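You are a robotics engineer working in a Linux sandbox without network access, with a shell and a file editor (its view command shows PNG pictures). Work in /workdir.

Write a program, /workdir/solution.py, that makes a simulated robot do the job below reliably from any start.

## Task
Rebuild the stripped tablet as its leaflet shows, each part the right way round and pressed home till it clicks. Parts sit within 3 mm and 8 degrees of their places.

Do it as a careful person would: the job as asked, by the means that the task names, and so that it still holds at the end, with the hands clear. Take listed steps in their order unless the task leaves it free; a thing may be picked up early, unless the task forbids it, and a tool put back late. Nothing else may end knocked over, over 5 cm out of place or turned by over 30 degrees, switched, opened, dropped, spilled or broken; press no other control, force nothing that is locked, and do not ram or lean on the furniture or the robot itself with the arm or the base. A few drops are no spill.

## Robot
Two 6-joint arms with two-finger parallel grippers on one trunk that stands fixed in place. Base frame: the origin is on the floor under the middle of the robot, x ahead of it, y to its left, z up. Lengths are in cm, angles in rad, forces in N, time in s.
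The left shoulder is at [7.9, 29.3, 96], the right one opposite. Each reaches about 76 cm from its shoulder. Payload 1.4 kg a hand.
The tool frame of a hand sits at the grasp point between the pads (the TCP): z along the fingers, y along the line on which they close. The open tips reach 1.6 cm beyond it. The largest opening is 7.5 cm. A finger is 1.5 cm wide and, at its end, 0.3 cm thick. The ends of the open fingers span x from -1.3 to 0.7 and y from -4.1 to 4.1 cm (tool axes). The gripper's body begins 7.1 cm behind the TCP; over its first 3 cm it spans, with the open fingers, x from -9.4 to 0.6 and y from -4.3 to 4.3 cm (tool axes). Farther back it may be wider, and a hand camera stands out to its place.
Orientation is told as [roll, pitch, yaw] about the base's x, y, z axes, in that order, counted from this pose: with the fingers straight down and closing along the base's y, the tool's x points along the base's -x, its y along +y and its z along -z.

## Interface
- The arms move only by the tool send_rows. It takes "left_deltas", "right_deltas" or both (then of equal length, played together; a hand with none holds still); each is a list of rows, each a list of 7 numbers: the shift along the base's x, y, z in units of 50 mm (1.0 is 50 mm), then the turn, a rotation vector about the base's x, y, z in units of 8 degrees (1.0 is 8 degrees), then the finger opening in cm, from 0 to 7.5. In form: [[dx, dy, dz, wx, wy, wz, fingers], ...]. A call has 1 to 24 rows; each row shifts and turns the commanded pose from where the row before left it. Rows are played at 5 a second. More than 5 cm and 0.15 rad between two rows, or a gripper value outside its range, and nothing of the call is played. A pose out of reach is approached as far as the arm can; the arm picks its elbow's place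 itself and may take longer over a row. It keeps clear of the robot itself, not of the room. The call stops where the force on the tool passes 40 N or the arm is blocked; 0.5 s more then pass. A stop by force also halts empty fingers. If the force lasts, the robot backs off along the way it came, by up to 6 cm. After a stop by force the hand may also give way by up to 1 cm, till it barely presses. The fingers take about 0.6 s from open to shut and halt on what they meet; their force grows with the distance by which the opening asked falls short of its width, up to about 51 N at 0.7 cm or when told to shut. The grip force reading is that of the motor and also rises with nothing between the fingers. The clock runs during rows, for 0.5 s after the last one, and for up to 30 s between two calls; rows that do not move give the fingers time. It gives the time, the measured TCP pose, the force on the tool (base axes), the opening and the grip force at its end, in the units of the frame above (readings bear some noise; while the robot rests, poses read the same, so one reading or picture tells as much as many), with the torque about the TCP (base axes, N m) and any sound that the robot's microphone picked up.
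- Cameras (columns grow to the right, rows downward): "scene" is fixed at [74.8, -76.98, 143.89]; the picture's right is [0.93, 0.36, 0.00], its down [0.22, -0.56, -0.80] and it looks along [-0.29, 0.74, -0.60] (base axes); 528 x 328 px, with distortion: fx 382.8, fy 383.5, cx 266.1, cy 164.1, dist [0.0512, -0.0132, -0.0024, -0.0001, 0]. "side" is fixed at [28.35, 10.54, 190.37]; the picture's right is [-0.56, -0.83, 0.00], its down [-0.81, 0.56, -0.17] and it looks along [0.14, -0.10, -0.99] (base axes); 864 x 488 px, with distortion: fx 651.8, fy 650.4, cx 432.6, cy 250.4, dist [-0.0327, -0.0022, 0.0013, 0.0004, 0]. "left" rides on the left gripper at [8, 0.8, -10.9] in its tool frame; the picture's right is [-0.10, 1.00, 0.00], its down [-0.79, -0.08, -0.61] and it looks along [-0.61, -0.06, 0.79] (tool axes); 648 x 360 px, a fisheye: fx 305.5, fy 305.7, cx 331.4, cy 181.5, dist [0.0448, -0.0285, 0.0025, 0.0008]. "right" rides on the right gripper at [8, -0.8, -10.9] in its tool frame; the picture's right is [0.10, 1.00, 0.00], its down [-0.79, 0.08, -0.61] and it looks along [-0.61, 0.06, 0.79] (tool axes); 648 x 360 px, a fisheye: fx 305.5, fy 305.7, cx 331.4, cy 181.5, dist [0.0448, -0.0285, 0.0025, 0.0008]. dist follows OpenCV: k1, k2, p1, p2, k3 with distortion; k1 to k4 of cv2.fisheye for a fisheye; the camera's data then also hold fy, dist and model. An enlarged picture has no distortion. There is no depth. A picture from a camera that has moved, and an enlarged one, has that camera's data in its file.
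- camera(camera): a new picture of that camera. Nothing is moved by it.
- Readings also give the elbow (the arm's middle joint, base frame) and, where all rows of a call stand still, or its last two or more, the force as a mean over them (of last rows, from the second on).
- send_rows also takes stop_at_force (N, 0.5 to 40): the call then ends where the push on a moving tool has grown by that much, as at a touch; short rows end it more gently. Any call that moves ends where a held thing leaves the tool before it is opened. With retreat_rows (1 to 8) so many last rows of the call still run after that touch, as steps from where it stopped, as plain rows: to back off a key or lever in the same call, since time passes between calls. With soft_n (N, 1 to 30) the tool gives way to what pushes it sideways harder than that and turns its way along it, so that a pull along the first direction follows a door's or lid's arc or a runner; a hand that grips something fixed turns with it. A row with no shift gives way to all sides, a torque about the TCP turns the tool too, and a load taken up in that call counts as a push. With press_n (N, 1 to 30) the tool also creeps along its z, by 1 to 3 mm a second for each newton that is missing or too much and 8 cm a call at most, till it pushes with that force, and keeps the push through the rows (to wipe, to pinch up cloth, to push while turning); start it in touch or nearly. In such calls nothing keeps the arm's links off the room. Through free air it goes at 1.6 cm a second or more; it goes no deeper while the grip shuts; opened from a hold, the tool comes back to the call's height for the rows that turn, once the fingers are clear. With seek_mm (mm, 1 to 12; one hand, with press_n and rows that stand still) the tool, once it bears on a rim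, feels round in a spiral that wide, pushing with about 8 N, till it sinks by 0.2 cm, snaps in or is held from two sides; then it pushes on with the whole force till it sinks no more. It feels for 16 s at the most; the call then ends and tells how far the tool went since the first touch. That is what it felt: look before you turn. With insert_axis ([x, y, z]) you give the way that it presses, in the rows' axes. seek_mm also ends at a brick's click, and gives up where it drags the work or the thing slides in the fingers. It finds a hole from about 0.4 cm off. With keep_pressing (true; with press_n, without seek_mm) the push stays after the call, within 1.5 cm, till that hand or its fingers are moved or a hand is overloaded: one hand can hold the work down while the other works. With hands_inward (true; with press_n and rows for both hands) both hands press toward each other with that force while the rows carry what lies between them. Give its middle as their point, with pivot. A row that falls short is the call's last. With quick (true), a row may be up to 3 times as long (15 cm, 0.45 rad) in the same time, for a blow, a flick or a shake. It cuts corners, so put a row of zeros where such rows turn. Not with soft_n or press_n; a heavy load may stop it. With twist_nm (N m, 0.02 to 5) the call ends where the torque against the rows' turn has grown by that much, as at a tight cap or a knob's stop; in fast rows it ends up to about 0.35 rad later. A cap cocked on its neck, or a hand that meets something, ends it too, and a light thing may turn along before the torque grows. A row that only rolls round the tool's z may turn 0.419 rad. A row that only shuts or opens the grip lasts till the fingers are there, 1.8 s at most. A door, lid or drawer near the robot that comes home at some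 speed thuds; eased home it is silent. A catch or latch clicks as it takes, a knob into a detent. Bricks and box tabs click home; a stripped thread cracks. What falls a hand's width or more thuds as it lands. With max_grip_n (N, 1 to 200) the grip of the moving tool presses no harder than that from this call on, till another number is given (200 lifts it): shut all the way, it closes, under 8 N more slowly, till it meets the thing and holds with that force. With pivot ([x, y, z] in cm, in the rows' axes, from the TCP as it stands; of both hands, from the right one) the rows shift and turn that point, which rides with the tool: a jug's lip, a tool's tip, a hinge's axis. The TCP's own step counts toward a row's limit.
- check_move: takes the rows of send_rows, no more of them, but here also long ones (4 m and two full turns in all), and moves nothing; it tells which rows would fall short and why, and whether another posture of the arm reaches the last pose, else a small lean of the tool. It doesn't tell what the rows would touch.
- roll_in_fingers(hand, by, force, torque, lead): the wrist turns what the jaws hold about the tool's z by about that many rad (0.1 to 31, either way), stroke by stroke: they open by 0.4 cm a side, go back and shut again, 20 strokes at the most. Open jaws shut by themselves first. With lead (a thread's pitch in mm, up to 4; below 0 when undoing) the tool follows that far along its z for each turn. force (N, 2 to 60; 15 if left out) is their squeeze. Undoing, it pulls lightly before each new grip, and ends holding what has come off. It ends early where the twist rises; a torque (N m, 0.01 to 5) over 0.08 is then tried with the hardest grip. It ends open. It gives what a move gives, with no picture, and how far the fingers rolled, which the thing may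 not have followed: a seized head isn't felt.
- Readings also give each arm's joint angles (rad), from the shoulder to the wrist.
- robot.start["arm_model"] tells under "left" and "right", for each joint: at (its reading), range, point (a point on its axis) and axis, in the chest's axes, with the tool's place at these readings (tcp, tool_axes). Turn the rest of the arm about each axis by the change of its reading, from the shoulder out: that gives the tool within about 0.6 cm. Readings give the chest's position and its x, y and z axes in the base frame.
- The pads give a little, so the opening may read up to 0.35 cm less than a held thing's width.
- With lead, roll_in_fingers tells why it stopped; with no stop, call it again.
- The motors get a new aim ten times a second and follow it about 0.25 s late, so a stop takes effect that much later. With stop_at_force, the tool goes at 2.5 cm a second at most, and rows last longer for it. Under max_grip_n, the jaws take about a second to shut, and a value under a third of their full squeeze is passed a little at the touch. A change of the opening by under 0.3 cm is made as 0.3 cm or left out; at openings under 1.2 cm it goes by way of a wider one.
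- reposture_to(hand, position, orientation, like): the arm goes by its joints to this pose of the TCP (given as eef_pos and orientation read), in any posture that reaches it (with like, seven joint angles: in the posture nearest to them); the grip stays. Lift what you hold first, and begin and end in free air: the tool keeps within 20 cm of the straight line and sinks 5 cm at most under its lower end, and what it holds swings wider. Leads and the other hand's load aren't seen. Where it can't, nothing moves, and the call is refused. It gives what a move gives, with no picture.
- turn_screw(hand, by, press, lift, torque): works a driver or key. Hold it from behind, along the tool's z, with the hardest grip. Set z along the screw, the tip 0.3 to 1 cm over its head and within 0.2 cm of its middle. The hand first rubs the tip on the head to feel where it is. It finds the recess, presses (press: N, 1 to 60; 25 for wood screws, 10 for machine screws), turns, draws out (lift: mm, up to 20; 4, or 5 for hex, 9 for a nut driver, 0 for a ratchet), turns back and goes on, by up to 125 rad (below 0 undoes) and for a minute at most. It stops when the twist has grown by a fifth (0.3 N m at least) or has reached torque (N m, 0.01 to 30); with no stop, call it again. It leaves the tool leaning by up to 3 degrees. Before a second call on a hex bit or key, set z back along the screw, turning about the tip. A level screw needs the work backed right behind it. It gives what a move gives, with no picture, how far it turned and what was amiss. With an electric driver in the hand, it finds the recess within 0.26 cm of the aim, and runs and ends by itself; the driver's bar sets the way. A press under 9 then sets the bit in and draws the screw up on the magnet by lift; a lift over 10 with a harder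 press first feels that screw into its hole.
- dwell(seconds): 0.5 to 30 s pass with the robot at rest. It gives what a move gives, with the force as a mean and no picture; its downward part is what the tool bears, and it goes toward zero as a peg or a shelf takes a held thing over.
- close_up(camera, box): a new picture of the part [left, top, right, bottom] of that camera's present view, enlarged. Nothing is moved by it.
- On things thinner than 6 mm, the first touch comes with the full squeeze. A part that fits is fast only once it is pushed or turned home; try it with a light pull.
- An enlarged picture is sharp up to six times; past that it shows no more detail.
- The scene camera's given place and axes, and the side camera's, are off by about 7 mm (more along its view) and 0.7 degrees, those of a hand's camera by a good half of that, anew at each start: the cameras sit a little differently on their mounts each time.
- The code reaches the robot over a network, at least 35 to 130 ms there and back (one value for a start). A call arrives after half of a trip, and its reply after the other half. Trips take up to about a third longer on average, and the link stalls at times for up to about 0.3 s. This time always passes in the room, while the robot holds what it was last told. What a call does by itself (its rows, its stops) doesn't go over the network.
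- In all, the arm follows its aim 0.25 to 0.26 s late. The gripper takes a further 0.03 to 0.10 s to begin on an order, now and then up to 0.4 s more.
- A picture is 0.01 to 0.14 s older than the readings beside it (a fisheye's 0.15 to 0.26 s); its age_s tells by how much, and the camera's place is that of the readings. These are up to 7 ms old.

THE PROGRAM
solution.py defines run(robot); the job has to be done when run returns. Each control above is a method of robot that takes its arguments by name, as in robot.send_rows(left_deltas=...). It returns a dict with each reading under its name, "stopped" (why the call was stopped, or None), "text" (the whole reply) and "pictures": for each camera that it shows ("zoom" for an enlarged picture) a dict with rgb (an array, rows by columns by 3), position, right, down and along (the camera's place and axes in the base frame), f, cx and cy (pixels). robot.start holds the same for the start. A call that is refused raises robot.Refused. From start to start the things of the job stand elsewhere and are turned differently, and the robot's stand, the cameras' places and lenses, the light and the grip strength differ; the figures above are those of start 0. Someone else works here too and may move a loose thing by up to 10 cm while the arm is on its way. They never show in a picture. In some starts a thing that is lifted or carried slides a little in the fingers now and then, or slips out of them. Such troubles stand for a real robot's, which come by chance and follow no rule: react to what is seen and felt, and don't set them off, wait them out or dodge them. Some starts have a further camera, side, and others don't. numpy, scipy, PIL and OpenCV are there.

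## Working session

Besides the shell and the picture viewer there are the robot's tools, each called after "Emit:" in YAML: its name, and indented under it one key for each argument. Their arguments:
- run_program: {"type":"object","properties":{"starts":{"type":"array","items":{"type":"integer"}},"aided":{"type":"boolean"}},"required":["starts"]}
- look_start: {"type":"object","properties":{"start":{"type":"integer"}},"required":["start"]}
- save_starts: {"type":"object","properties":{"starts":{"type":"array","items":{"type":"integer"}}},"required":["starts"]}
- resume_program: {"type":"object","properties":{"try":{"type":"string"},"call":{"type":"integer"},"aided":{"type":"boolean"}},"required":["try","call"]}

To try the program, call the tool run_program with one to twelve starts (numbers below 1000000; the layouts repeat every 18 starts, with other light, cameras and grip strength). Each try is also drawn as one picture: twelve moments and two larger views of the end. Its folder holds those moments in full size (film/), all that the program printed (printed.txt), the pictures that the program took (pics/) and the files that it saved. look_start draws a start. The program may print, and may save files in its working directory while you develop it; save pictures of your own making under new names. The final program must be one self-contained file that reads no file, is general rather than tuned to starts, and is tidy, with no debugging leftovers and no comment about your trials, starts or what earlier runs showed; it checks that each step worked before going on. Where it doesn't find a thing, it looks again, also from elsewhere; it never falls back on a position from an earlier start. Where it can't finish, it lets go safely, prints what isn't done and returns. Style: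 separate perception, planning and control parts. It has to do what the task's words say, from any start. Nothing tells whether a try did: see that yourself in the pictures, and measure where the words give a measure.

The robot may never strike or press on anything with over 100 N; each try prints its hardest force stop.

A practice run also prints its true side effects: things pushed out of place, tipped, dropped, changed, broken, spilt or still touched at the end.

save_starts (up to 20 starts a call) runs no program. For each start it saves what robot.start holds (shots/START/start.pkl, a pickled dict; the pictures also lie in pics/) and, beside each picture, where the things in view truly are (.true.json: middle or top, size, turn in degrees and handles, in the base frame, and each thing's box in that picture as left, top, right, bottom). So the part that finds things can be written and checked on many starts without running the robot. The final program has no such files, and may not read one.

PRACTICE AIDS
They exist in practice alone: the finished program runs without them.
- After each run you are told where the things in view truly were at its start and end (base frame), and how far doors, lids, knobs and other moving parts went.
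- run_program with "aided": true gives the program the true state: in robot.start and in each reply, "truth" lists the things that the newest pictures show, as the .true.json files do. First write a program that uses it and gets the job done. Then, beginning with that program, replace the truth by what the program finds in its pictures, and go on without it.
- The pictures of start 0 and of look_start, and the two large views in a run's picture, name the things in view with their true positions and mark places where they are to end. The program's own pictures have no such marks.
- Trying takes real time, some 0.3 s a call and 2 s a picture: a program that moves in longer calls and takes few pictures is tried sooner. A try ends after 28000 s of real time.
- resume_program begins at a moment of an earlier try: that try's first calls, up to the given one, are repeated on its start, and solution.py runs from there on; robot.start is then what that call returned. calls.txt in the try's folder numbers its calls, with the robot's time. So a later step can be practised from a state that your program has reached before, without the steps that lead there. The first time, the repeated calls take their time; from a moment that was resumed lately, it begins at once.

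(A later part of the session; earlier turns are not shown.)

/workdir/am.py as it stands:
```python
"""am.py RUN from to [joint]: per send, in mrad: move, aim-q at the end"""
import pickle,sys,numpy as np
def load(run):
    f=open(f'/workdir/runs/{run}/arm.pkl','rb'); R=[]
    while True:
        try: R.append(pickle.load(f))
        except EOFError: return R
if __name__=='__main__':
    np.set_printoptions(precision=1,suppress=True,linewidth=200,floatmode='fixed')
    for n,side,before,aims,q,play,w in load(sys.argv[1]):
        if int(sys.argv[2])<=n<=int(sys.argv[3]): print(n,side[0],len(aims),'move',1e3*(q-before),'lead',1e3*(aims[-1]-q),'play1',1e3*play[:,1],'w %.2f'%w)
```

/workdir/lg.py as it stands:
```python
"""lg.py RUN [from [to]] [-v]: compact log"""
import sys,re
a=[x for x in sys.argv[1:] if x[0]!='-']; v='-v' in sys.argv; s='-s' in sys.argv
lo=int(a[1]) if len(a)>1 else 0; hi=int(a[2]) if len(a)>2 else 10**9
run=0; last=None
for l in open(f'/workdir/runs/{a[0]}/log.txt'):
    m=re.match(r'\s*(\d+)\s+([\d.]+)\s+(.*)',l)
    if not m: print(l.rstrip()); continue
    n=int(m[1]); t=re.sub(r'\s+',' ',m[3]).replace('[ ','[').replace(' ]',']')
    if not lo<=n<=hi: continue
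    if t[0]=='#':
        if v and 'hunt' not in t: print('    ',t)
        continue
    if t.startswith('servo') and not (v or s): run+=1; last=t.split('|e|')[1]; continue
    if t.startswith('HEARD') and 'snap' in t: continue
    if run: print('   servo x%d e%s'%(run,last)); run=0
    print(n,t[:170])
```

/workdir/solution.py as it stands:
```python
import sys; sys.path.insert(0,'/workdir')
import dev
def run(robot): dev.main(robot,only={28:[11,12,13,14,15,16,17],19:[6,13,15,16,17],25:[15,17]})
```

View /workdir/v/b.png

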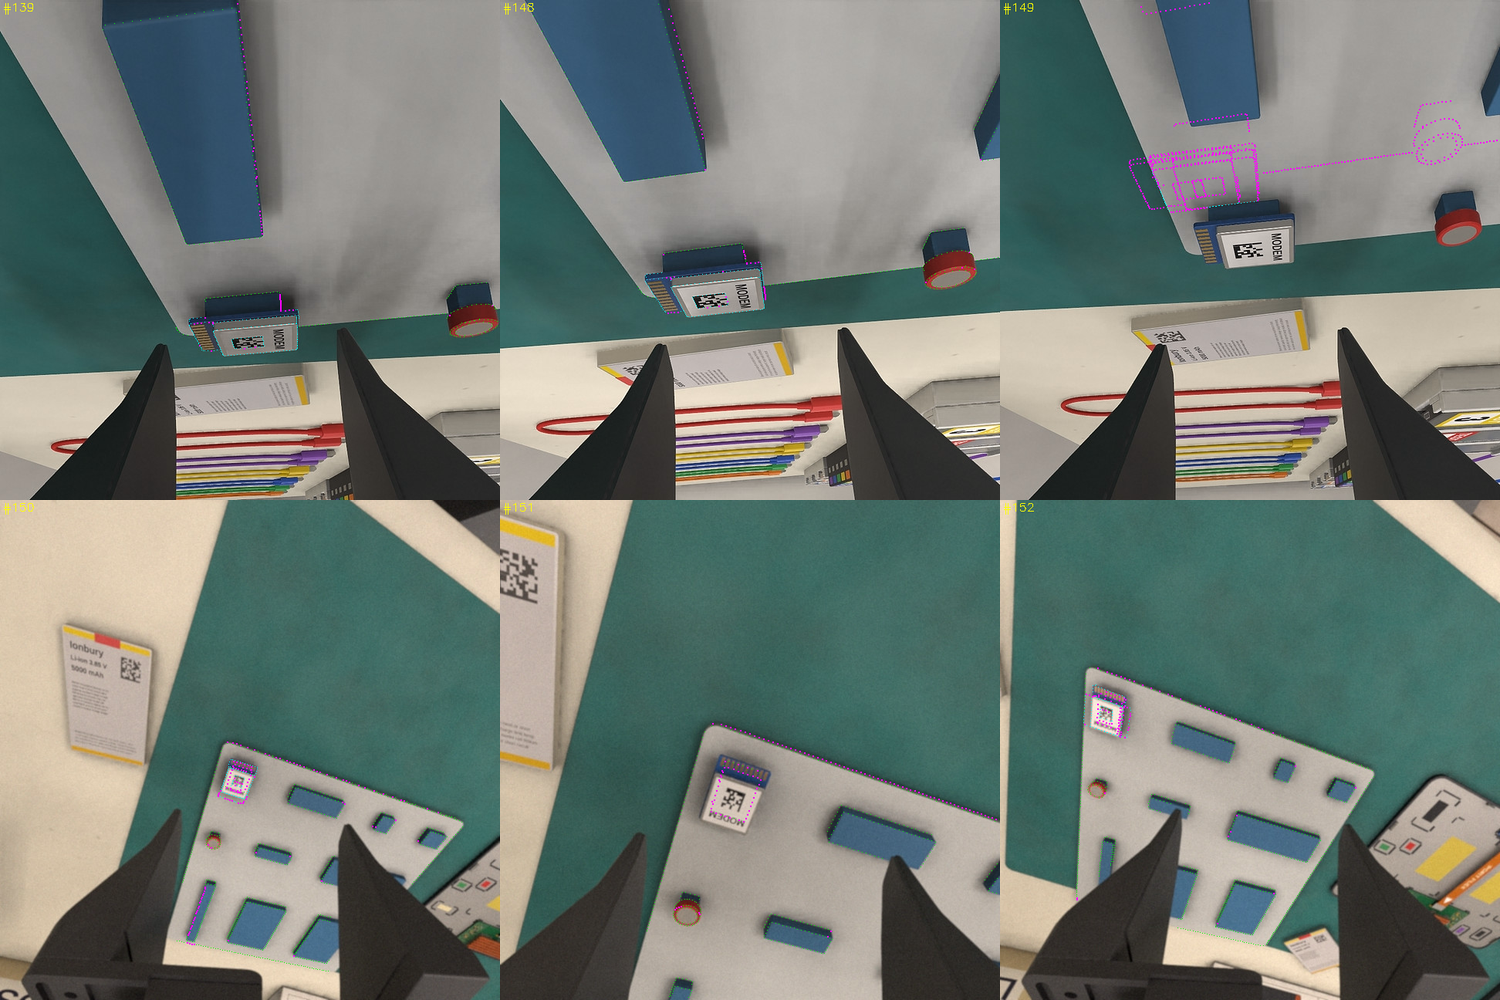

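View /workdir/v/a.png

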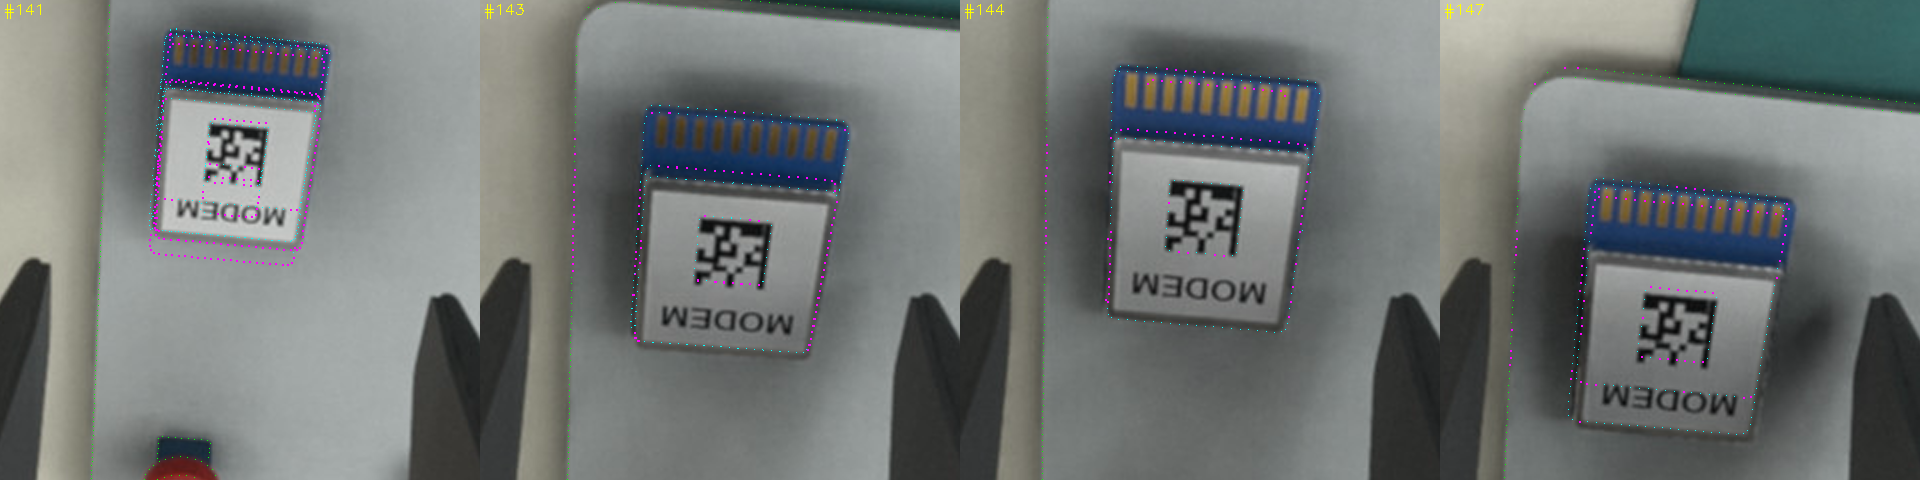

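```bash
cd /workdir; python lg.py 020_start7 380 412 -s | cut -c1-100; python am.py 020_start7 383 411 | cut -c1-150; cat ba.py t13.py
```

```text
380 DONE ribbon [-0.007 -0.101 0. 0. 0. 0.005] TRUE tablet ribbon [42.4, 18.0, 75.0] yaw -90.0 tilt 
380 CHECKPOINT 380 == fit modem pics 152 real 583s cpu 64s
380 route left cost 4.1 + 0.3 pitch 38 at [-0.08 0. 0.01] w 3.0 open 3.5 5.0 final tilt 0.00
384 servo [-0.036 -0.027 0.017 0.018 0.006] z 0.90 |e| 0.6
386 servo [-0.069 -0.073 0.006 0.008 0.007] z -0.18 |e| 0.6
388 servo [-0.087 -0.107 0. 0.002 0.008] z 0.10 |e| 0.5
393 SETBACK the fingers missed the modem
393 route left cost 4.2 + 0.3 pitch 38 at [-0.08 0. 0.01] w 3.0 open 3.5 5.0 final tilt 0.00
397 servo [0.133 0.004 0.033 0.028 0.] z 2.54 |e| 1.1
399 servo [-0.024 -0.093 0.018 0.015 0.002] z 0.43 |e| 0.7
401 servo [-0.025 -0.11 0.015 0.012 0.003] z 0.09 |e| 0.7
403 servo [-0.059 -0.154 0.006 0.002 0.003] z 0.14 |e| 0.6
405 servo [-0.222 -0.281 0.01 0.007 0.005] z 0.31 |e| 1.3
407 servo [-0.42 -0.435 0.015 0.011 0.003] z 0.43 |e| 2.1
409 servo [-0.802 -0.73 0.025 0.021 0.002] z 0.85 |e| 3.7
411 SETBACK the work is not where it was
411 route left cost 4.3 + 0.3 pitch 38 at [-0.08 0. 0.01] w 3.0 open 3.5 5.0 final tilt 0.00
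383 l 5 move [   0.0   24.7   61.5 -105.8    1.5   -0.8] lead [ -2.7  18.6  42.0 -35.1  -1.3   4.0] play1 [12.0 42.7] w 4.96
385 l 5 move [  0.0  25.6 -17.3   8.0  -1.0  -1.2] lead [ -3.1   8.3  31.5 -20.6   0.7   2.1] play1 [14.3 42.7] w 4.96
387 l 4 move [  0.0  14.9 -11.0   5.7   0.2   0.5] lead [ -3.1   8.3  25.2 -18.3  -0.6   0.3] play1 [12.2 42.7] w 4.96
389 l 1 move [ 0.0  0.9 -3.7 -2.5  0.4  0.4] lead [ -3.1   7.5  28.9 -15.8  -1.0  -0.1] play1 [10.8 42.7] w 2.21
390 l 1 move [ -0.1   6.4 -14.3   6.8  -1.4  -0.2] lead [ -3.1 -22.3  28.5 -19.3   1.0   1.0] play1 [10.8 42.7] w 2.21
391 l 1 move [ 0.0 -4.0  7.2 -3.5  1.5 -0.1] lead [ -3.1 -18.3  21.3 -15.8  -0.4   1.1] play1 [10.8 42.7] w 5.00
392 l 7 move [ -0.0   2.3 -15.5   3.6  -1.2   1.6] lead [ -3.1 -70.4  29.6 -16.1   0.8  -0.8] play1 [10.8 42.7] w 5.00
393 l 7 move [ -0.5 -34.4 -16.1   5.6  -0.2  -0.0] lead [ -2.6 -63.7  30.2 -18.1  -0.1   0.8] play1 [10.8 42.7] w 5.00
394 l 4 move [  0.0   7.6 -71.2 118.7   4.6   3.6] lead [ -1.3 -69.8  40.9 -12.5  20.7  20.3] play1 [10.8 50.0] w 5.00
396 l 5 move [   0.0  -35.1  117.2 -119.0  -15.0  -15.8] lead [ -2.9  17.0  38.0 -32.0 -18.7 -14.7] play1 [10.8 50.0] w 5.00
398 l 5 move [  0.0  28.3  21.0 -25.0   1.7  -0.0] lead [ -1.4   7.9  51.7 -44.0   0.1   2.1] play1 [10.8 50.0] w 5.00
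400 l 4 move [  0.0  10.2 -14.5   8.9  -0.2  -0.1] lead [ -3.1   6.8  30.2 -23.7  -0.1   0.9] play1 [ 9.8 50.0] w 5.00
402 l 5 move [ 0.0 17.4 -8.3  4.3  0.2  0.6] lead [ -3.1   6.9  24.0 -19.1  -0.5   0.3] play1 [ 8.8 50.0] w 5.00
404 l 3 move [  0.0   6.2 -17.6   4.8  -0.1  -0.3] lead [ -3.1   4.2  33.3 -19.6  -0.3   1.2] play1 [ 8.1 50.0] w 5.00
406 l 3 move [  0.0  16.3 -35.0  12.5   0.0   0.5] lead [ -3.1  -3.9  50.7 -27.3  -0.4   0.3] play1 [ 7.2 50.0] w 5.00
408 l 4 move [  0.0  18.9 -47.4  13.3   0.6   0.0] lead [ -3.1  -5.0  63.1 -28.1  -1.0   0.8] play1 [ 6.7 50.0] w 5.00
410 l 5 move [  0.0  13.7 -33.3   9.2  -0.4   0.7] lead [ -3.1   6.9  49.0 -23.9   0.1   0.1] play1 [ 6.3 50.0] w 5.00
from show import *
from scipy.spatial import cKDTree
import sys,glob,collections
np.set_printoptions(precision=3,suppress=True,linewidth=200)
def ba(items,group,fixed=(),sd=.08):
    """items: (picture, pose of group frame); group: [(name,local)]. returns per-block deltas"""
    idx={}
    def P(k): return idx.setdefault(k,len(idx))
    rowsets=[]; G=[(MODELS[k],L) for k,L in group]; trees={k:cKDTree(MODELS[k].points+MODELS[k].lower[:,None]*[0,0,1e-4]) for k,_ in group}; sc=[]
    for p,T in items:
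        r=max((fit(p,G,T,(2,2,2,.1,.1,.1),slack=sl) for sl in (.25,1.)),key=lambda r:r.score); T=r.pose; sc.append(r.score)
        e=find_edges(p,[(m,T@L) for m,L in G],[],1,6)
        if e is None or r.score<.3: continue
        uv=p.project(e.points); gaps=e.places-(uv*e.normals).sum(1)[:,None]; w=e.strength/(1+(gaps/2.5)**2)**2; c=w.argmax(1)[:,None]
        gap=np.take_along_axis(gaps,c,1)[:,0]; st=np.take_along_axis(e.strength,c,1)[:,0]
        pull=np.stack([((p.project(e.points+.01*a)-uv)*e.normals).sum(1)/.01 for a in T[:3,:3].T],1); local=apply(inv(T),e.points)
        Jp=np.c_[pull,np.cross(local,pull)]; ent=[]
        for b,(k,L) in enumerate(group):
            sel=np.flatnonzero(e.body==b)
            if not len(sel): continue
            M=MODELS[k]; pts=apply(inv(L),local[sel]); ii=trees[k].query(pts)[1]; pl=pull[sel]@L[:3,:3]
            for i,j,pt,g in zip(sel,ii,pts,pl):
                o=M.owner[j]; B=M.blocks[o]; ol=B.foot if M.lower[j] else B.outline; lo,hi=ol.min(0),ol.max(0); s=(pt[:2]-lo)/(hi-lo)
                ent+=[(i,P((k,o,'x')),g[0]),(i,P((k,o,'y')),g[1]),(i,P((k,o,'w')),g[0]*(s[0]-.5)),(i,P((k,o,'h')),g[1]*(s[1]-.5)),(i,P((k,'z',round(pt[2],3)+0.)),g[2])]
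                if b: ent+=[(i,P((k,b,'X')),g[0]),(i,P((k,b,'Y')),g[1]),(i,P((k,b,'A')),g[1]*pt[0]-g[0]*pt[1]),(i,P(('all','Z',0)),g[2])]
        print('%.2f'%r.score,end=' ') if len(group)==1 else 0; rowsets.append((Jp,np.array(ent),gap,st))
    from scipy.sparse import csr_matrix,diags
    n=len(idx); x=np.zeros(n); keys=list(idx); pri=np.array([1/1e-3**2 if k in fixed or (k[1]==0 and k[2] in 'xy' and k[0]!='shell') or (k[1]=='z' and k[2]==0) else 1/sd**2 for k in keys]); ps=[np.zeros(6) for _ in rowsets]
    As=[csr_matrix((E[:,2],(E[:,0].astype(int),E[:,1].astype(int))),shape=(len(g),n)) for _,E,g,_ in rowsets]
    for tol in (3,2,1.5,1,1,.8):
        H=np.diag(pri); g=np.zeros(n); tmp=[]
        for (Jp,E,gap,st),A,dp in zip(rowsets,As,ps):
            w=st/(1+((gap-A@x-Jp@dp)/tol)**2)**2/9; Hp=np.linalg.inv(Jp.T@(Jp*w[:,None])+np.eye(6)*1e-3); C=A.T@(Jp*w[:,None])
            H+=(A.T@diags(w)@A).toarray()-C@Hp@C.T; g+=A.T@(w*gap)-C@Hp@(Jp.T@(w*gap)); tmp.append((Hp,w))
        x=np.linalg.solve(H,g); ps=[Hp@(r[0].T@(w*(r[2]-A@x))) for (Hp,w),r,A in zip(tmp,rowsets,As)]
    print('pictures',len(rowsets),'mean score %.3f'%np.mean(sc)); return dict(zip(keys,zip(x,np.sqrt(np.diag(np.linalg.inv(H))))))
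def report(R,group,thr=.018,skip=lambda k,o:False):
    for k in dict.fromkeys(k for k,_ in group):
        M=MODELS[k]; out=['z%.2f%+.3f'%(key[2],v[0]) for key,v in R.items() if key[0]==k and key[1]=='z' and key[2]!=0]
        for b,(kk,_) in enumerate(group):
            if kk==k and (k,b,'X') in R: out.append('off(%.2f %.2f %.3f)'%tuple(R[(k,b,c)][0] for c in 'XYA'))
        for o,B in enumerate(M.blocks):
            if (k,o,'x') not in R or skip(k,o): continue
            d=np.array([R[(k,o,c)][0] for c in 'xywh']); lo,hi=B.foot.min(0),B.foot.max(0)
            if (abs(d)*[1,1,.6,.6]).max()>thr: out.append('[%d %s>%s]'%(o,' '.join('%.2f'%v for v in np.r_[(lo+hi)/2,hi-lo]),' '.join('%+.2f'%v for v in d)))
        print(k,':',' '.join(out))
    if ('all','Z',0) in R: print('Z',R[('all','Z',0)])
def items(run,name,ns):
    for n in ns:
        p,d,fits=loadtr(run,n)
        if fits[0][1][0][0]==name and fits[0][3]>.4: yield p,fits[0][1][0][1]
if __name__=='__main__':
  ns=[n for n in range(1,147) if not 102<=n<=115]
  for name in sys.argv[1:]:
    g=[(name,np.eye(4))]+[(k,flat(x,y,PEDESTAL)) for k,x,y in TRAYS.get(name,[]) if k!='battery']
    it=list(items('runs/017_start10',name,ns))
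    if name=='small tray': it+=list(items('runs/013_start10',name,range(140,176,3)))[:4]
    R=ba(it,g); M=MODELS[name]
    report(R,g,skip=lambda k,o:MODELS[k].blocks[o].outline is not MODELS[k].blocks[o].foot)
    for k in ('shell','main board'):
        W=[(o,B) for o,B in enumerate(MODELS[k].blocks) if B.outline is not B.foot and (k,o,'x') in R]
        if W: print(k,'walls',' '.join('%d(%.1f,%.1f):%+.2f,%+.2f'%(o,*B.foot.mean(0),R[(k,o,'x')][0],R[(k,o,'y')][0]) for o,B in W if max(abs(R[(k,o,'x')][0]),abs(R[(k,o,'y')][0]))>.02),'size',np.median([sorted([R[(k,o,'w')][0],R[(k,o,'h')][0]],key=lambda v:0)[::1 if np.ptp(B.foot[:,0])>.2 else -1] for o,B in W],0))
from ba import *
name='large tray'
g=[(name,np.eye(4))]+[(k,flat(x,y,PEDESTAL)) for k,x,y in TRAYS[name] if k in('modem','motor','ribbon','heat sink')]
it=list(items('runs/018_start10',name,[79,80,81,82,83,84]))
R=ba(it,g); report(R,g,thr=0.01)
g3=[(name,np.eye(4))]+[(k,flat(x,y,PEDESTAL)) for k,x,y in TRAYS[name] if k!='battery']
R=ba(list(items('runs/017_start10',name,[n for n in range(1,147) if not 102<=n<=115])),g3); report(R,g3[:1]+[x for x in g3 if x[0]=='heat sink'],thr=.01)
ims=[]
for n in (82,84,99,104,106,110,113):
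    p,d,fits=loadtr('runs/018_start10',n)
    for tag,gg,c,s in fits:
        if tag=='measure heat sink':
            r=fit(p,[(MODELS['heat sink'],np.eye(4))],gg[0][1],(.3,.3,.1,.03,.03,.1),B(c),.3); print(n,'%.2f>%.2f'%(s,r.score),r.count,unstep(inv(gg[0][1])@r.pose),'%.2f'%likeness(p,MODELS['heat sink'],r.pose)); ims.append(overlay(p,[(MODELS['heat sink'],r.pose)],B(c),2)[600:1200,440:900]); break
mont(ims[::2],4,'v/a.png')
```

```bash
cd /workdir && wc -l src/* && cat build.py && cat ed.py
```

```text
   100 src/00_head.py
   273 src/10_catalogue.py
   408 src/20_vision.py
   167 src/25_scene.py
    82 src/30_kinematics.py
   209 src/35_planner.py
   189 src/40_arm.py
   321 src/50_skills.py
   288 src/60_job.py
  2037 total
"""python build.py            -> core.py (with DEV lines)
python build.py final      -> also solution.py (self-contained)
python build.py dev "k=v"  -> also solution.py stub calling dev.main(robot, k=v)"""
import glob,sys,re
src=''.join(open(f).read() for f in sorted(glob.glob('/workdir/src/*.py')))
open('/workdir/core.py','w').write(src.rstrip()+'\n')
if len(sys.argv)>1 and sys.argv[1]=='final':
    out='\n'.join(l for l in src.split('\n') if not l.endswith('# DEV'))
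    out=re.sub(r'\n+(# =====+\n# \w)',r'\n\n\n\1',out).rstrip()+'\n'
    compile(out,'solution.py','exec'); open('/workdir/solution.py','w').write(out); print(len(out.split('\n')),'lines')
if len(sys.argv)>1 and sys.argv[1]=='dev':
    open('/workdir/solution.py','w').write("import sys; sys.path.insert(0,'/workdir')\nimport dev\ndef run(robot): dev.main(robot,%s)\n"%(sys.argv[2] if len(sys.argv)>2 else ''))
def sub(name,old,new,count=1):
    import glob
    p=glob.glob('/workdir/src/%s*.py'%name)[0]; s=open(p).read()
    assert s.count(old)>=1,('MISSING',name,old[:70])
    assert count!=1 or s.count(old)==1,('AMBIGUOUS',name,old[:70])
    open(p,'w').write(s.replace(old,new))
def between(name,start,end,new):
    import glob
    p=glob.glob('/workdir/src/%s*.py'%name)[0]; s=open(p).read()
    i=s.index(start); j=s.index(end,i+1) if end else len(s)
    open(p,'w').write(s[:i]+new+s[j:])
```

```bash
cd /workdir && cat src/00_head.py src/10_catalogue.py
```

```text
"""Rebuild the stripped tablet in the order of its leaflet.

Layout of this file
  geometry    rigid transforms
  catalogue   shape, print and seat of every part, and the order of the leaflet
  perception  pictures, search and edge fitting of the catalogue's models
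  planning    arm kinematics, choice of hand and grip
  control     friction-aware arm motion, looking, picking, placing, pressing
  job         the leaflet's steps with their checks and retries

Lengths are in cm, angles in rad, forces in N.
"""
import itertools
from collections import namedtuple

import cv2
import numpy as np
from scipy.linalg import block_diag
from scipy.spatial.transform import Rotation


# ============================================================================
# Geometry
# ============================================================================

def pose(xyz=(0, 0, 0), rot=None):
    """A 4x4 transform from a position and a rotation matrix."""
    T = np.eye(4)
    T[:3, 3] = xyz
    if rot is not None:
        T[:3, :3] = rot
    return T


def turn(rotvec):
    return cv2.Rodrigues(np.asarray(rotvec, float))[0]


def rotvec(R):
    return Rotation.from_matrix(R[:3, :3]).as_rotvec()


def flat(x, y, z=0.0, yaw=0.0):
    """The pose of a thing that lies level."""
    return pose((x, y, z), turn((0, 0, yaw)))


def inv(T):
    return pose(-T[:3, :3].T @ T[:3, 3], T[:3, :3].T)


def apply(T, points):
    return np.asarray(points, float) @ T[:3, :3].T + T[:3, 3]


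def step(xi):
    """A small motion (shift, rotation vector) as a transform."""
    return pose(xi[:3], turn(xi[3:]))


def unstep(T):
    return np.r_[T[:3, 3], rotvec(T)]


def wrap(angle):
    return (angle + np.pi) % (2 * np.pi) - np.pi


def yaw_of(T):
    return np.arctan2(T[1, 0] - T[0, 1], T[0, 0] + T[1, 1])


def tilt_of(T):
    return np.arccos(np.clip(T[2, 2], -1, 1))


def levelled(T, z=None):
    return flat(T[0, 3], T[1, 3], T[2, 3] if z is None else z, yaw_of(T))


def lifted(T, height):
    return flat(0, 0, height) @ T


def apart(A, B):
    """Distance between two poses as seen from above."""
    return np.linalg.norm(A[:2, 3] - B[:2, 3])


def unit(v):
    return v / np.maximum(np.linalg.norm(v, axis=-1, keepdims=True), 1e-9)


class Setback(Exception):
    """A step did not go as meant; the job takes stock and tries again."""
def TRACE(*args): pass  # DEV
def LOG(*args): pass  # DEV
def MOTION(*args): pass  # DEV
def REPORT(*args): pass  # DEV
def CHECKPOINT(*args): pass  # DEV

# ============================================================================
# Catalogue
# ============================================================================
# A model is a pile of upright prisms in painting order; a print is a prism of
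# no height. Its frame lies at the middle of its underside, turned as in the
# leaflet: x to the right, y towards the main board's end, z up.

Block = namedtuple("Block", "outline foot z0 z1 colour shiny")

BLACK, DARK, SILVER, WHITE = (35, 35, 37), (66, 66, 70), (190, 190, 190), (215, 212, 208)
GOLD, ORANGE, RED, YELLOW = (200, 170, 75), (195, 100, 35), (180, 50, 48), (195, 170, 55)
GREEN, BLUE, PURPLE = (55, 125, 72), (55, 92, 150), (118, 68, 145)
GREY, WALL, MAT, BENCH = (165, 165, 165), (46, 46, 48), (52, 98, 94), (195, 190, 170)

WALL_TOP = 0.125        # height of the guide walls round a seat


def rounded(x, y, w, h, r=0.0):
    """Anticlockwise outline of a rectangle with rounded corners."""
    if r == 0:
        return np.array([(x + w / 2, y + h / 2), (x - w / 2, y + h / 2),
                         (x - w / 2, y - h / 2), (x + w / 2, y - h / 2)])
    rx, ry = min(r, w / 2), min(r, h / 2)
    count = 3 if r < 0.2 else 5 if r < 1.5 else 10
    points = []
    for k, (sx, sy) in enumerate(((1, 1), (-1, 1), (-1, -1), (1, -1))):
        for a in np.linspace(k, k + 1, count) * np.pi / 2:
            points.append((x + sx * (w / 2 - rx) + rx * np.cos(a),
                           y + sy * (h / 2 - ry) + ry * np.sin(a)))
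    points = np.array(points)
    return points[np.linalg.norm(points - np.roll(points, 1, 0), axis=1) > 1e-6]


def box(x, y, w, h, z0, z1, colour, r=0.0, shiny=False):
    outline = rounded(x, y, w, h, r)
    return Block(outline, outline, z0, z1, colour, shiny)


def mark(x, y, w, h, z, colour, r=0.0):
    return box(x, y, w, h, z, z, colour, r)


def fence(x, y, w, h, z0, z1, bevel, colour):
    """The bevelled guide walls round a seat; long sides have only their ends walled."""
    walls, outer = [], 0.095 + bevel
    for side, (length, across, order) in itertools.product((-1, 1), ((w, h, 1), (h, w, -1))):
        for at, run in [(0, length)] if length < 2.4 else [(length / 2 - 0.3, 0.6), (0.3 - length / 2, 0.6)]:
            top, foot = (rounded(*np.add((x, y), (at, side * (across / 2 + outer - thick / 2))[::order]),
                                 *(run, thick)[::order]) for thick in (0.055, 0.055 + bevel))
            walls.append(Block(top, foot, z0, z1, colour, False))
    return walls


class Model:
    """Blocks, with points along their edges for fitting and a relief for keeping clear."""

    CELL = 0.05

    def __init__(self, blocks):
        self.blocks = blocks
        rows = []
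        for index, b in enumerate(blocks):
            for lower, (outline, z) in enumerate([(b.outline, b.z1), (b.foot, b.z0)][:1 + (b.z1 > b.z0)]):
                for start, end in zip(outline, np.roll(outline, -1, 0)):
                    length = np.linalg.norm(end - start)
                    count = max(1, int(length / 0.1))
                    at = start + np.outer((np.arange(count) + 0.5) / count, end - start)
                    rest = (z, *(end - start) / length, 0, index, lower)
                    rows.append(np.c_[at, np.tile(rest, (count, 1))])
        rows = np.vstack(rows)
        self.points, self.tangents = rows[:, :3], rows[:, 3:6]
        self.owner, self.lower = rows[:, 6].astype(int), rows[:, 7] > 0
        self.shiny = np.array([b.shiny for b in blocks])[self.owner]
        self.low, self.high = self.points.min(0), self.points.max(0)
        self.size = self.high - self.low
        self.radius = np.linalg.norm(self.points[:, :2], axis=1).max()
        self.corners = np.c_[rounded(0, 0, *self.size[:2]), np.zeros(4)]
        self.relief = np.full((self.size[1::-1] / self.CELL).astype(int) + 5, -9, np.float32)
        for b in blocks:
            cv2.fillConvexPoly(self.relief, self.cells(b.foot).astype(np.int32), b.z1)

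    def cells(self, points):
        return np.round((points[:, :2] - self.low[:2]) / self.CELL).astype(int) + 2

    def height(self, points):
        """The top surface's height over each point; far below where there is none."""
        column, row = np.clip(self.cells(points), 0, np.array(self.relief.shape[::-1]) - 1).T
        return self.relief[row, column]


def main_board():
    top = 0.28
    return Model([box(0, 0, 9.2, 4.0, 0, 0.23, (50, 103, 62), 0.2),
                  mark(0, 0, 5.8, 3.8, top, (38, 92, 52)),
                  mark(-1.39, 0.53, 1.63, 1.22, top, BLACK), mark(1.8, 0.57, 1.05, 1.15, top, BLACK),
                  mark(0, -1.25, 1.3, 0.55, top, GOLD),
                  *fence(-1.4, 0.6, 2.6, 2.2, top, 0.33, 0.04, SILVER),
                  *fence(1.8, 0.6, 1.8, 2.2, top, 0.33, 0.04, SILVER)])


def socket_board():
    return Model([box(0, 0, 4.4, 1.6, 0, 0.21, BLUE, 0.1), mark(0, 0.43, 1.02, 0.47, 0.22, GOLD),
                  box(0, -0.43, 0.85, 0.66, 0.21, 0.5, SILVER, 0.05, True)])


def shield_can(w):
    holes = [mark(i * w * 0.228, j * 0.5, w * 0.092, 0.2, 0.29, (55, 55, 60), 1.0)
             for i in (-1, 0, 1) for j in (-1, 0, 1)]
    return Model([box(0, 0, w - 0.02, 2.17, 0, 0.25, SILVER, 0.08, True), *holes])


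def heat_sink():
    copper = (190, 108, 55)
    outer_fins = [box(0, side * 1.01, 5.54, 0.17, 0.14, 0.3, copper) for side in (-1, 1)]
    return Model([box(0, 0, 5.6, 2.2, 0, 0.14, copper, 0.08), *outer_fins])


def ribbon():
    top = 0.34
    corners = np.array([(0, 4.3), (-0.42, 3.45), (0.42, 3.45)])
    arrow = Block(corners, corners, top, top, WHITE, False)
    return Model([box(0, -5.0, 1.4, 0.7, 0, top, BLACK), box(0, 5.0, 1.4, 0.7, 0, top, DARK, 0, True),
                  box(0, 0, 1.2, 9.3, top - 0.03, top, (180, 100, 32)), arrow])


def modem():
    return Model([box(0, 0, 2.2, 3.0, 0, 0.15, (50, 78, 130), 0.1), box(0, 0.3, 2.1, 2.3, 0.15, 0.38, WHITE, 0.08),
                  mark(0.02, 0.02, 0.8, 0.88, 0.41, (85, 85, 85))])


def selfie_camera():
    return Model([box(0, 0, 1.1, 1.6, 0, 0.52, PURPLE, 0.1), mark(0, 0.2, 0.34, 0.34, 0.54, WHITE, 1.0),
                  mark(0, -0.58, 0.92, 0.36, 0.54, (175, 100, 65))])


def rear_camera():
    return Model([box(0, 0, 1.4, 1.9, 0, 0.7, BLACK, 0.1), mark(0, -0.72, 1.22, 0.36, 0.7, (185, 110, 68))])


def motor():
    return Model([box(0, 0, 1.3, 1.3, 0, 0.46, RED, 0.65), mark(0, 0, 1.0, 1.0, 0.47, SILVER, 0.5)])


def headphone_socket():
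    return Model([box(0, 0, 1.6, 1.0, 0, 0.57, GREEN, 0.1), mark(0.48, 0, 0.42, 0.82, 0.59, (220, 200, 100))])


def antenna():
    top, copper = 0.54, (175, 135, 65)
    trace = [(-1.15, 0.03, 0.11, 0.6), (-0.86, 0.27, 0.68, 0.11), (-0.56, 0, 0.11, 0.64),
             (-0.29, -0.27, 0.64, 0.11), (-0.02, 0, 0.11, 0.64), (0.26, 0.27, 0.66, 0.11)]
    return Model([box(0, 0, 2.8, 1.0, 0, top, (205, 200, 190), 0.1), mark(0.98, 0, 0.52, 0.52, top, RED, 0.26),
                  *[mark(*t, top, copper) for t in trace]])


def speaker():
    top = 0.73
    slots = [mark(0, 0.19 + 0.232 * k, 1.1, 0.11, top, BLACK) for k in range(6)]
    return Model([box(0, 0, 2.0, 3.6, 0, 0.7, (45, 45, 45), 0.15), mark(0, 0.75, 1.55, 1.65, top, SILVER, 0.3),
                  *slots, mark(-0.36, -1.39, 0.37, 0.36, top, GOLD), mark(0.36, -1.39, 0.37, 0.36, top, GOLD)])


def battery():
    top = 0.64
    return Model([box(0, 0, 5.6, 8.4, 0, top, (185, 183, 182), 0.15, True),
                  mark(0, 3.94, 5.42, 0.33, top, YELLOW), mark(0, -3.94, 5.42, 0.33, top, YELLOW),
                  mark(0, 3.95, 1.6, 0.5, top, RED), mark(1.52, 2.62, 1.31, 1.31, top, (115, 113, 112))])


def cover():
    top = 0.88
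    feet = [mark(sx * 10.78, sy * 6.8, 2.0, 2.0, 0.97, ORANGE, 0.7) for sx, sy in ((-1, -1), (1, -1), (1, 1))]
    posts = [box(0, sy * 2.62, 2.0, 0.8, 1.0, 2.38, ORANGE, 0.1) for sy in (-1, 1)]
    return Model([box(0, 0, 24, 16, 0, top, DARK, 1.2), *feet, mark(-11.13, 7.1, 1.2, 1.2, 0.97, ORANGE, 0.4),
                  mark(-9.2, 5.71, 1.7, 1.72, 1.02, SILVER, 0.85), mark(-9.2, 5.71, 1.3, 1.3, 1.04, BLACK, 0.65),
                  mark(0, 0, 6.86, 6.86, 0.99, (40, 40, 43), 3.42), *posts,
                  box(0, 0, 2.33, 6.15, 2.38, 3.1, ORANGE, 0.2)])


MODELS = {
    "main board": main_board(), "socket board": socket_board(),
    "large can": shield_can(2.6), "small can": shield_can(1.8),
    "heat sink": heat_sink(), "ribbon": ribbon(), "modem": modem(),
    "selfie camera": selfie_camera(), "rear camera": rear_camera(),
    "motor": motor(), "headphone socket": headphone_socket(),
    "antenna": antenna(), "speaker": speaker(), "battery": battery(), "cover": cover(),
}

# Parts that look the same after this much of a turn.
SYMMETRY = {"large can": np.pi, "small can": np.pi, "heat sink": np.pi, "motor": 0.01}

# How a part is handled: the lowest and highest place of the fingertips above
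# its underside, the size of what they close on, and where it is pressed home.
Handling = namedtuple("Handling", "tips size spots", defaults=(None, ((0, 0),)))
HANDLING = {
    "main board": Handling((-0.24, 0.02)),
    "socket board": Handling((-0.24, 0.02), spots=((0, -0.4),)),
    "large can": Handling((-0.14, 0.08)), "small can": Handling((-0.14, 0.08)),
    "heat sink": Handling((-0.14, 0.1)),
    "ribbon": Handling((-0.12, 0.14), spots=((0, 0), (0, 5.0), (0, -5.0))),
    "modem": Handling((-0.12, 0.14)),
    "selfie camera": Handling((0.0, 0.3)), "rear camera": Handling((0.1, 0.4)),
    "motor": Handling((-0.02, 0.26)), "headphone socket": Handling((0.02, 0.32)),
    "antenna": Handling((0.0, 0.3)), "speaker": Handling((0.1, 0.4)),
    "battery": Handling((0.12, 0.4)),
    "cover": Handling((1.7, 2.2), (2.33, 6.15), ((0, 0), (-10, -6), (10, -6), (10, 6), (-10, 4))),
}

# The leaflet's steps in order: the kind of part, the middle of its underside
# in the shell (whose frame lies on its floor), and the colour that marks it.
# Those of ON_MAIN_BOARD follow that board's play in its own seat.
Seat = namedtuple("Seat", "kind at colour")
SEATS = [
    Seat("main board", (0, 5.4, 0), GREEN), Seat("socket board", (0, -6.6, 0), BLUE),
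    Seat("large can", (-1.4, 6.0, 0.23), None), Seat("small can", (1.8, 6.0, 0.23), None),
    Seat("heat sink", (0, 6.0, 0.55), None),
    Seat("ribbon", (0, -1.05, 0.27), None),
    Seat("modem", (-9.4, 1.4, 0), WHITE), Seat("selfie camera", (-6.4, 6.2, 0), PURPLE),
    Seat("rear camera", (-9.2, 5.6, 0), BLACK),
    Seat("motor", (8.4, -1.0, 0), RED), Seat("headphone socket", (10.6, 0.2, 0), GREEN),
    Seat("antenna", (7.4, 6.6, 0), (205, 190, 145)), Seat("antenna", (9.6, 3.6, 0), (205, 190, 145)),
    Seat("speaker", (-9.2, -5.0, 0), BLACK), Seat("speaker", (9.2, -5.0, 0), BLACK),
    Seat("battery", (-4.0, -1.2, 0), YELLOW), Seat("battery", (4.0, -1.2, 0), YELLOW),
    Seat("cover", (0, 0, 0.13), None),
]
ON_MAIN_BOARD = "large can", "small can", "heat sink"

PROUD = 0.11            # a part stands this far above its seat till it clicks
MAT_TOP = 74.2          # height of the work mat
SHELL_FLOOR = 0.35      # the shell's floor above the mat
TRAY_FLOOR = 0.45       # a tray's floor above the mat
PEDESTAL = 0.72         # a part on its pedestal above the tray's floor


def shell():
    blocks = [box(0, 0, 24, 16, -SHELL_FLOOR, 0.13, WALL, 1.2), mark(0, 0, 23.56, 15.56, 0.02, GREY, 1.0)]
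    for seat in SEATS:
        if seat.colour:
            (x, y, _), (w, h, _) = seat.at, MODELS[seat.kind].size
            blocks += [mark(x, y, 0.6 * w, 0.6 * h, 0, seat.colour), *fence(x, y, w, h, 0, WALL_TOP, 0.095, WALL)]
    for side in (-1, 1):        # the clips for the cover
        blocks += [box(side * 11.68, y, 0.2, 1.0, 0, 0.32, WALL) for y in (-2.18, 5.82)]
        blocks += [box(side * 5.54, y, 1.0, 0.2, 0, 0.32, WALL) for y in (-7.7, 7.67)]
    return Model(blocks)


def tray(rows):
    """A tray's model and its pedestals as (kind, x, y); parts lie 3 cm apart in centred rows."""
    sizes = [np.array([MODELS[kind].size[:2] for kind in row]) for row in rows]
    widths = [s[:, 0].sum() + 3 * (len(s) - 1) for s in sizes]
    depth = sum(s[:, 1].max() + 3 for s in sizes) - 3
    blocks, places = [box(0, 0, max(widths) + 1.6, depth + 1.6, -0.33, 0, GREY, 0.5)], []
    y = -depth / 2
    for row, size, width in zip(rows, sizes, widths):
        x, middle = -width / 2, y + size[:, 1].max() / 2
        for kind, (w, h) in zip(row, size):
            places.append((kind, x + w / 2, middle))
            foot = max(w - 1, 0.7 * w), max(h - 1, 0.7 * h)
            blocks.append(box(x + w / 2, middle, *foot, 0, PEDESTAL - 0.05, (58, 98, 138)))
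            x += w + 3
        y += size[:, 1].max() + 3
    return Model(blocks), places


MODELS["shell"] = shell()
TRAYS = {}
MODELS["large tray"], TRAYS["large tray"] = tray([
    ["large can", "small can", "heat sink", "modem"], ["main board", "socket board", "motor"],
    ["battery", "battery", "ribbon"]])
MODELS["small tray"], TRAYS["small tray"] = tray([
    ["rear camera", "selfie camera", "headphone socket", "antenna"], ["speaker", "speaker", "antenna"]])
```

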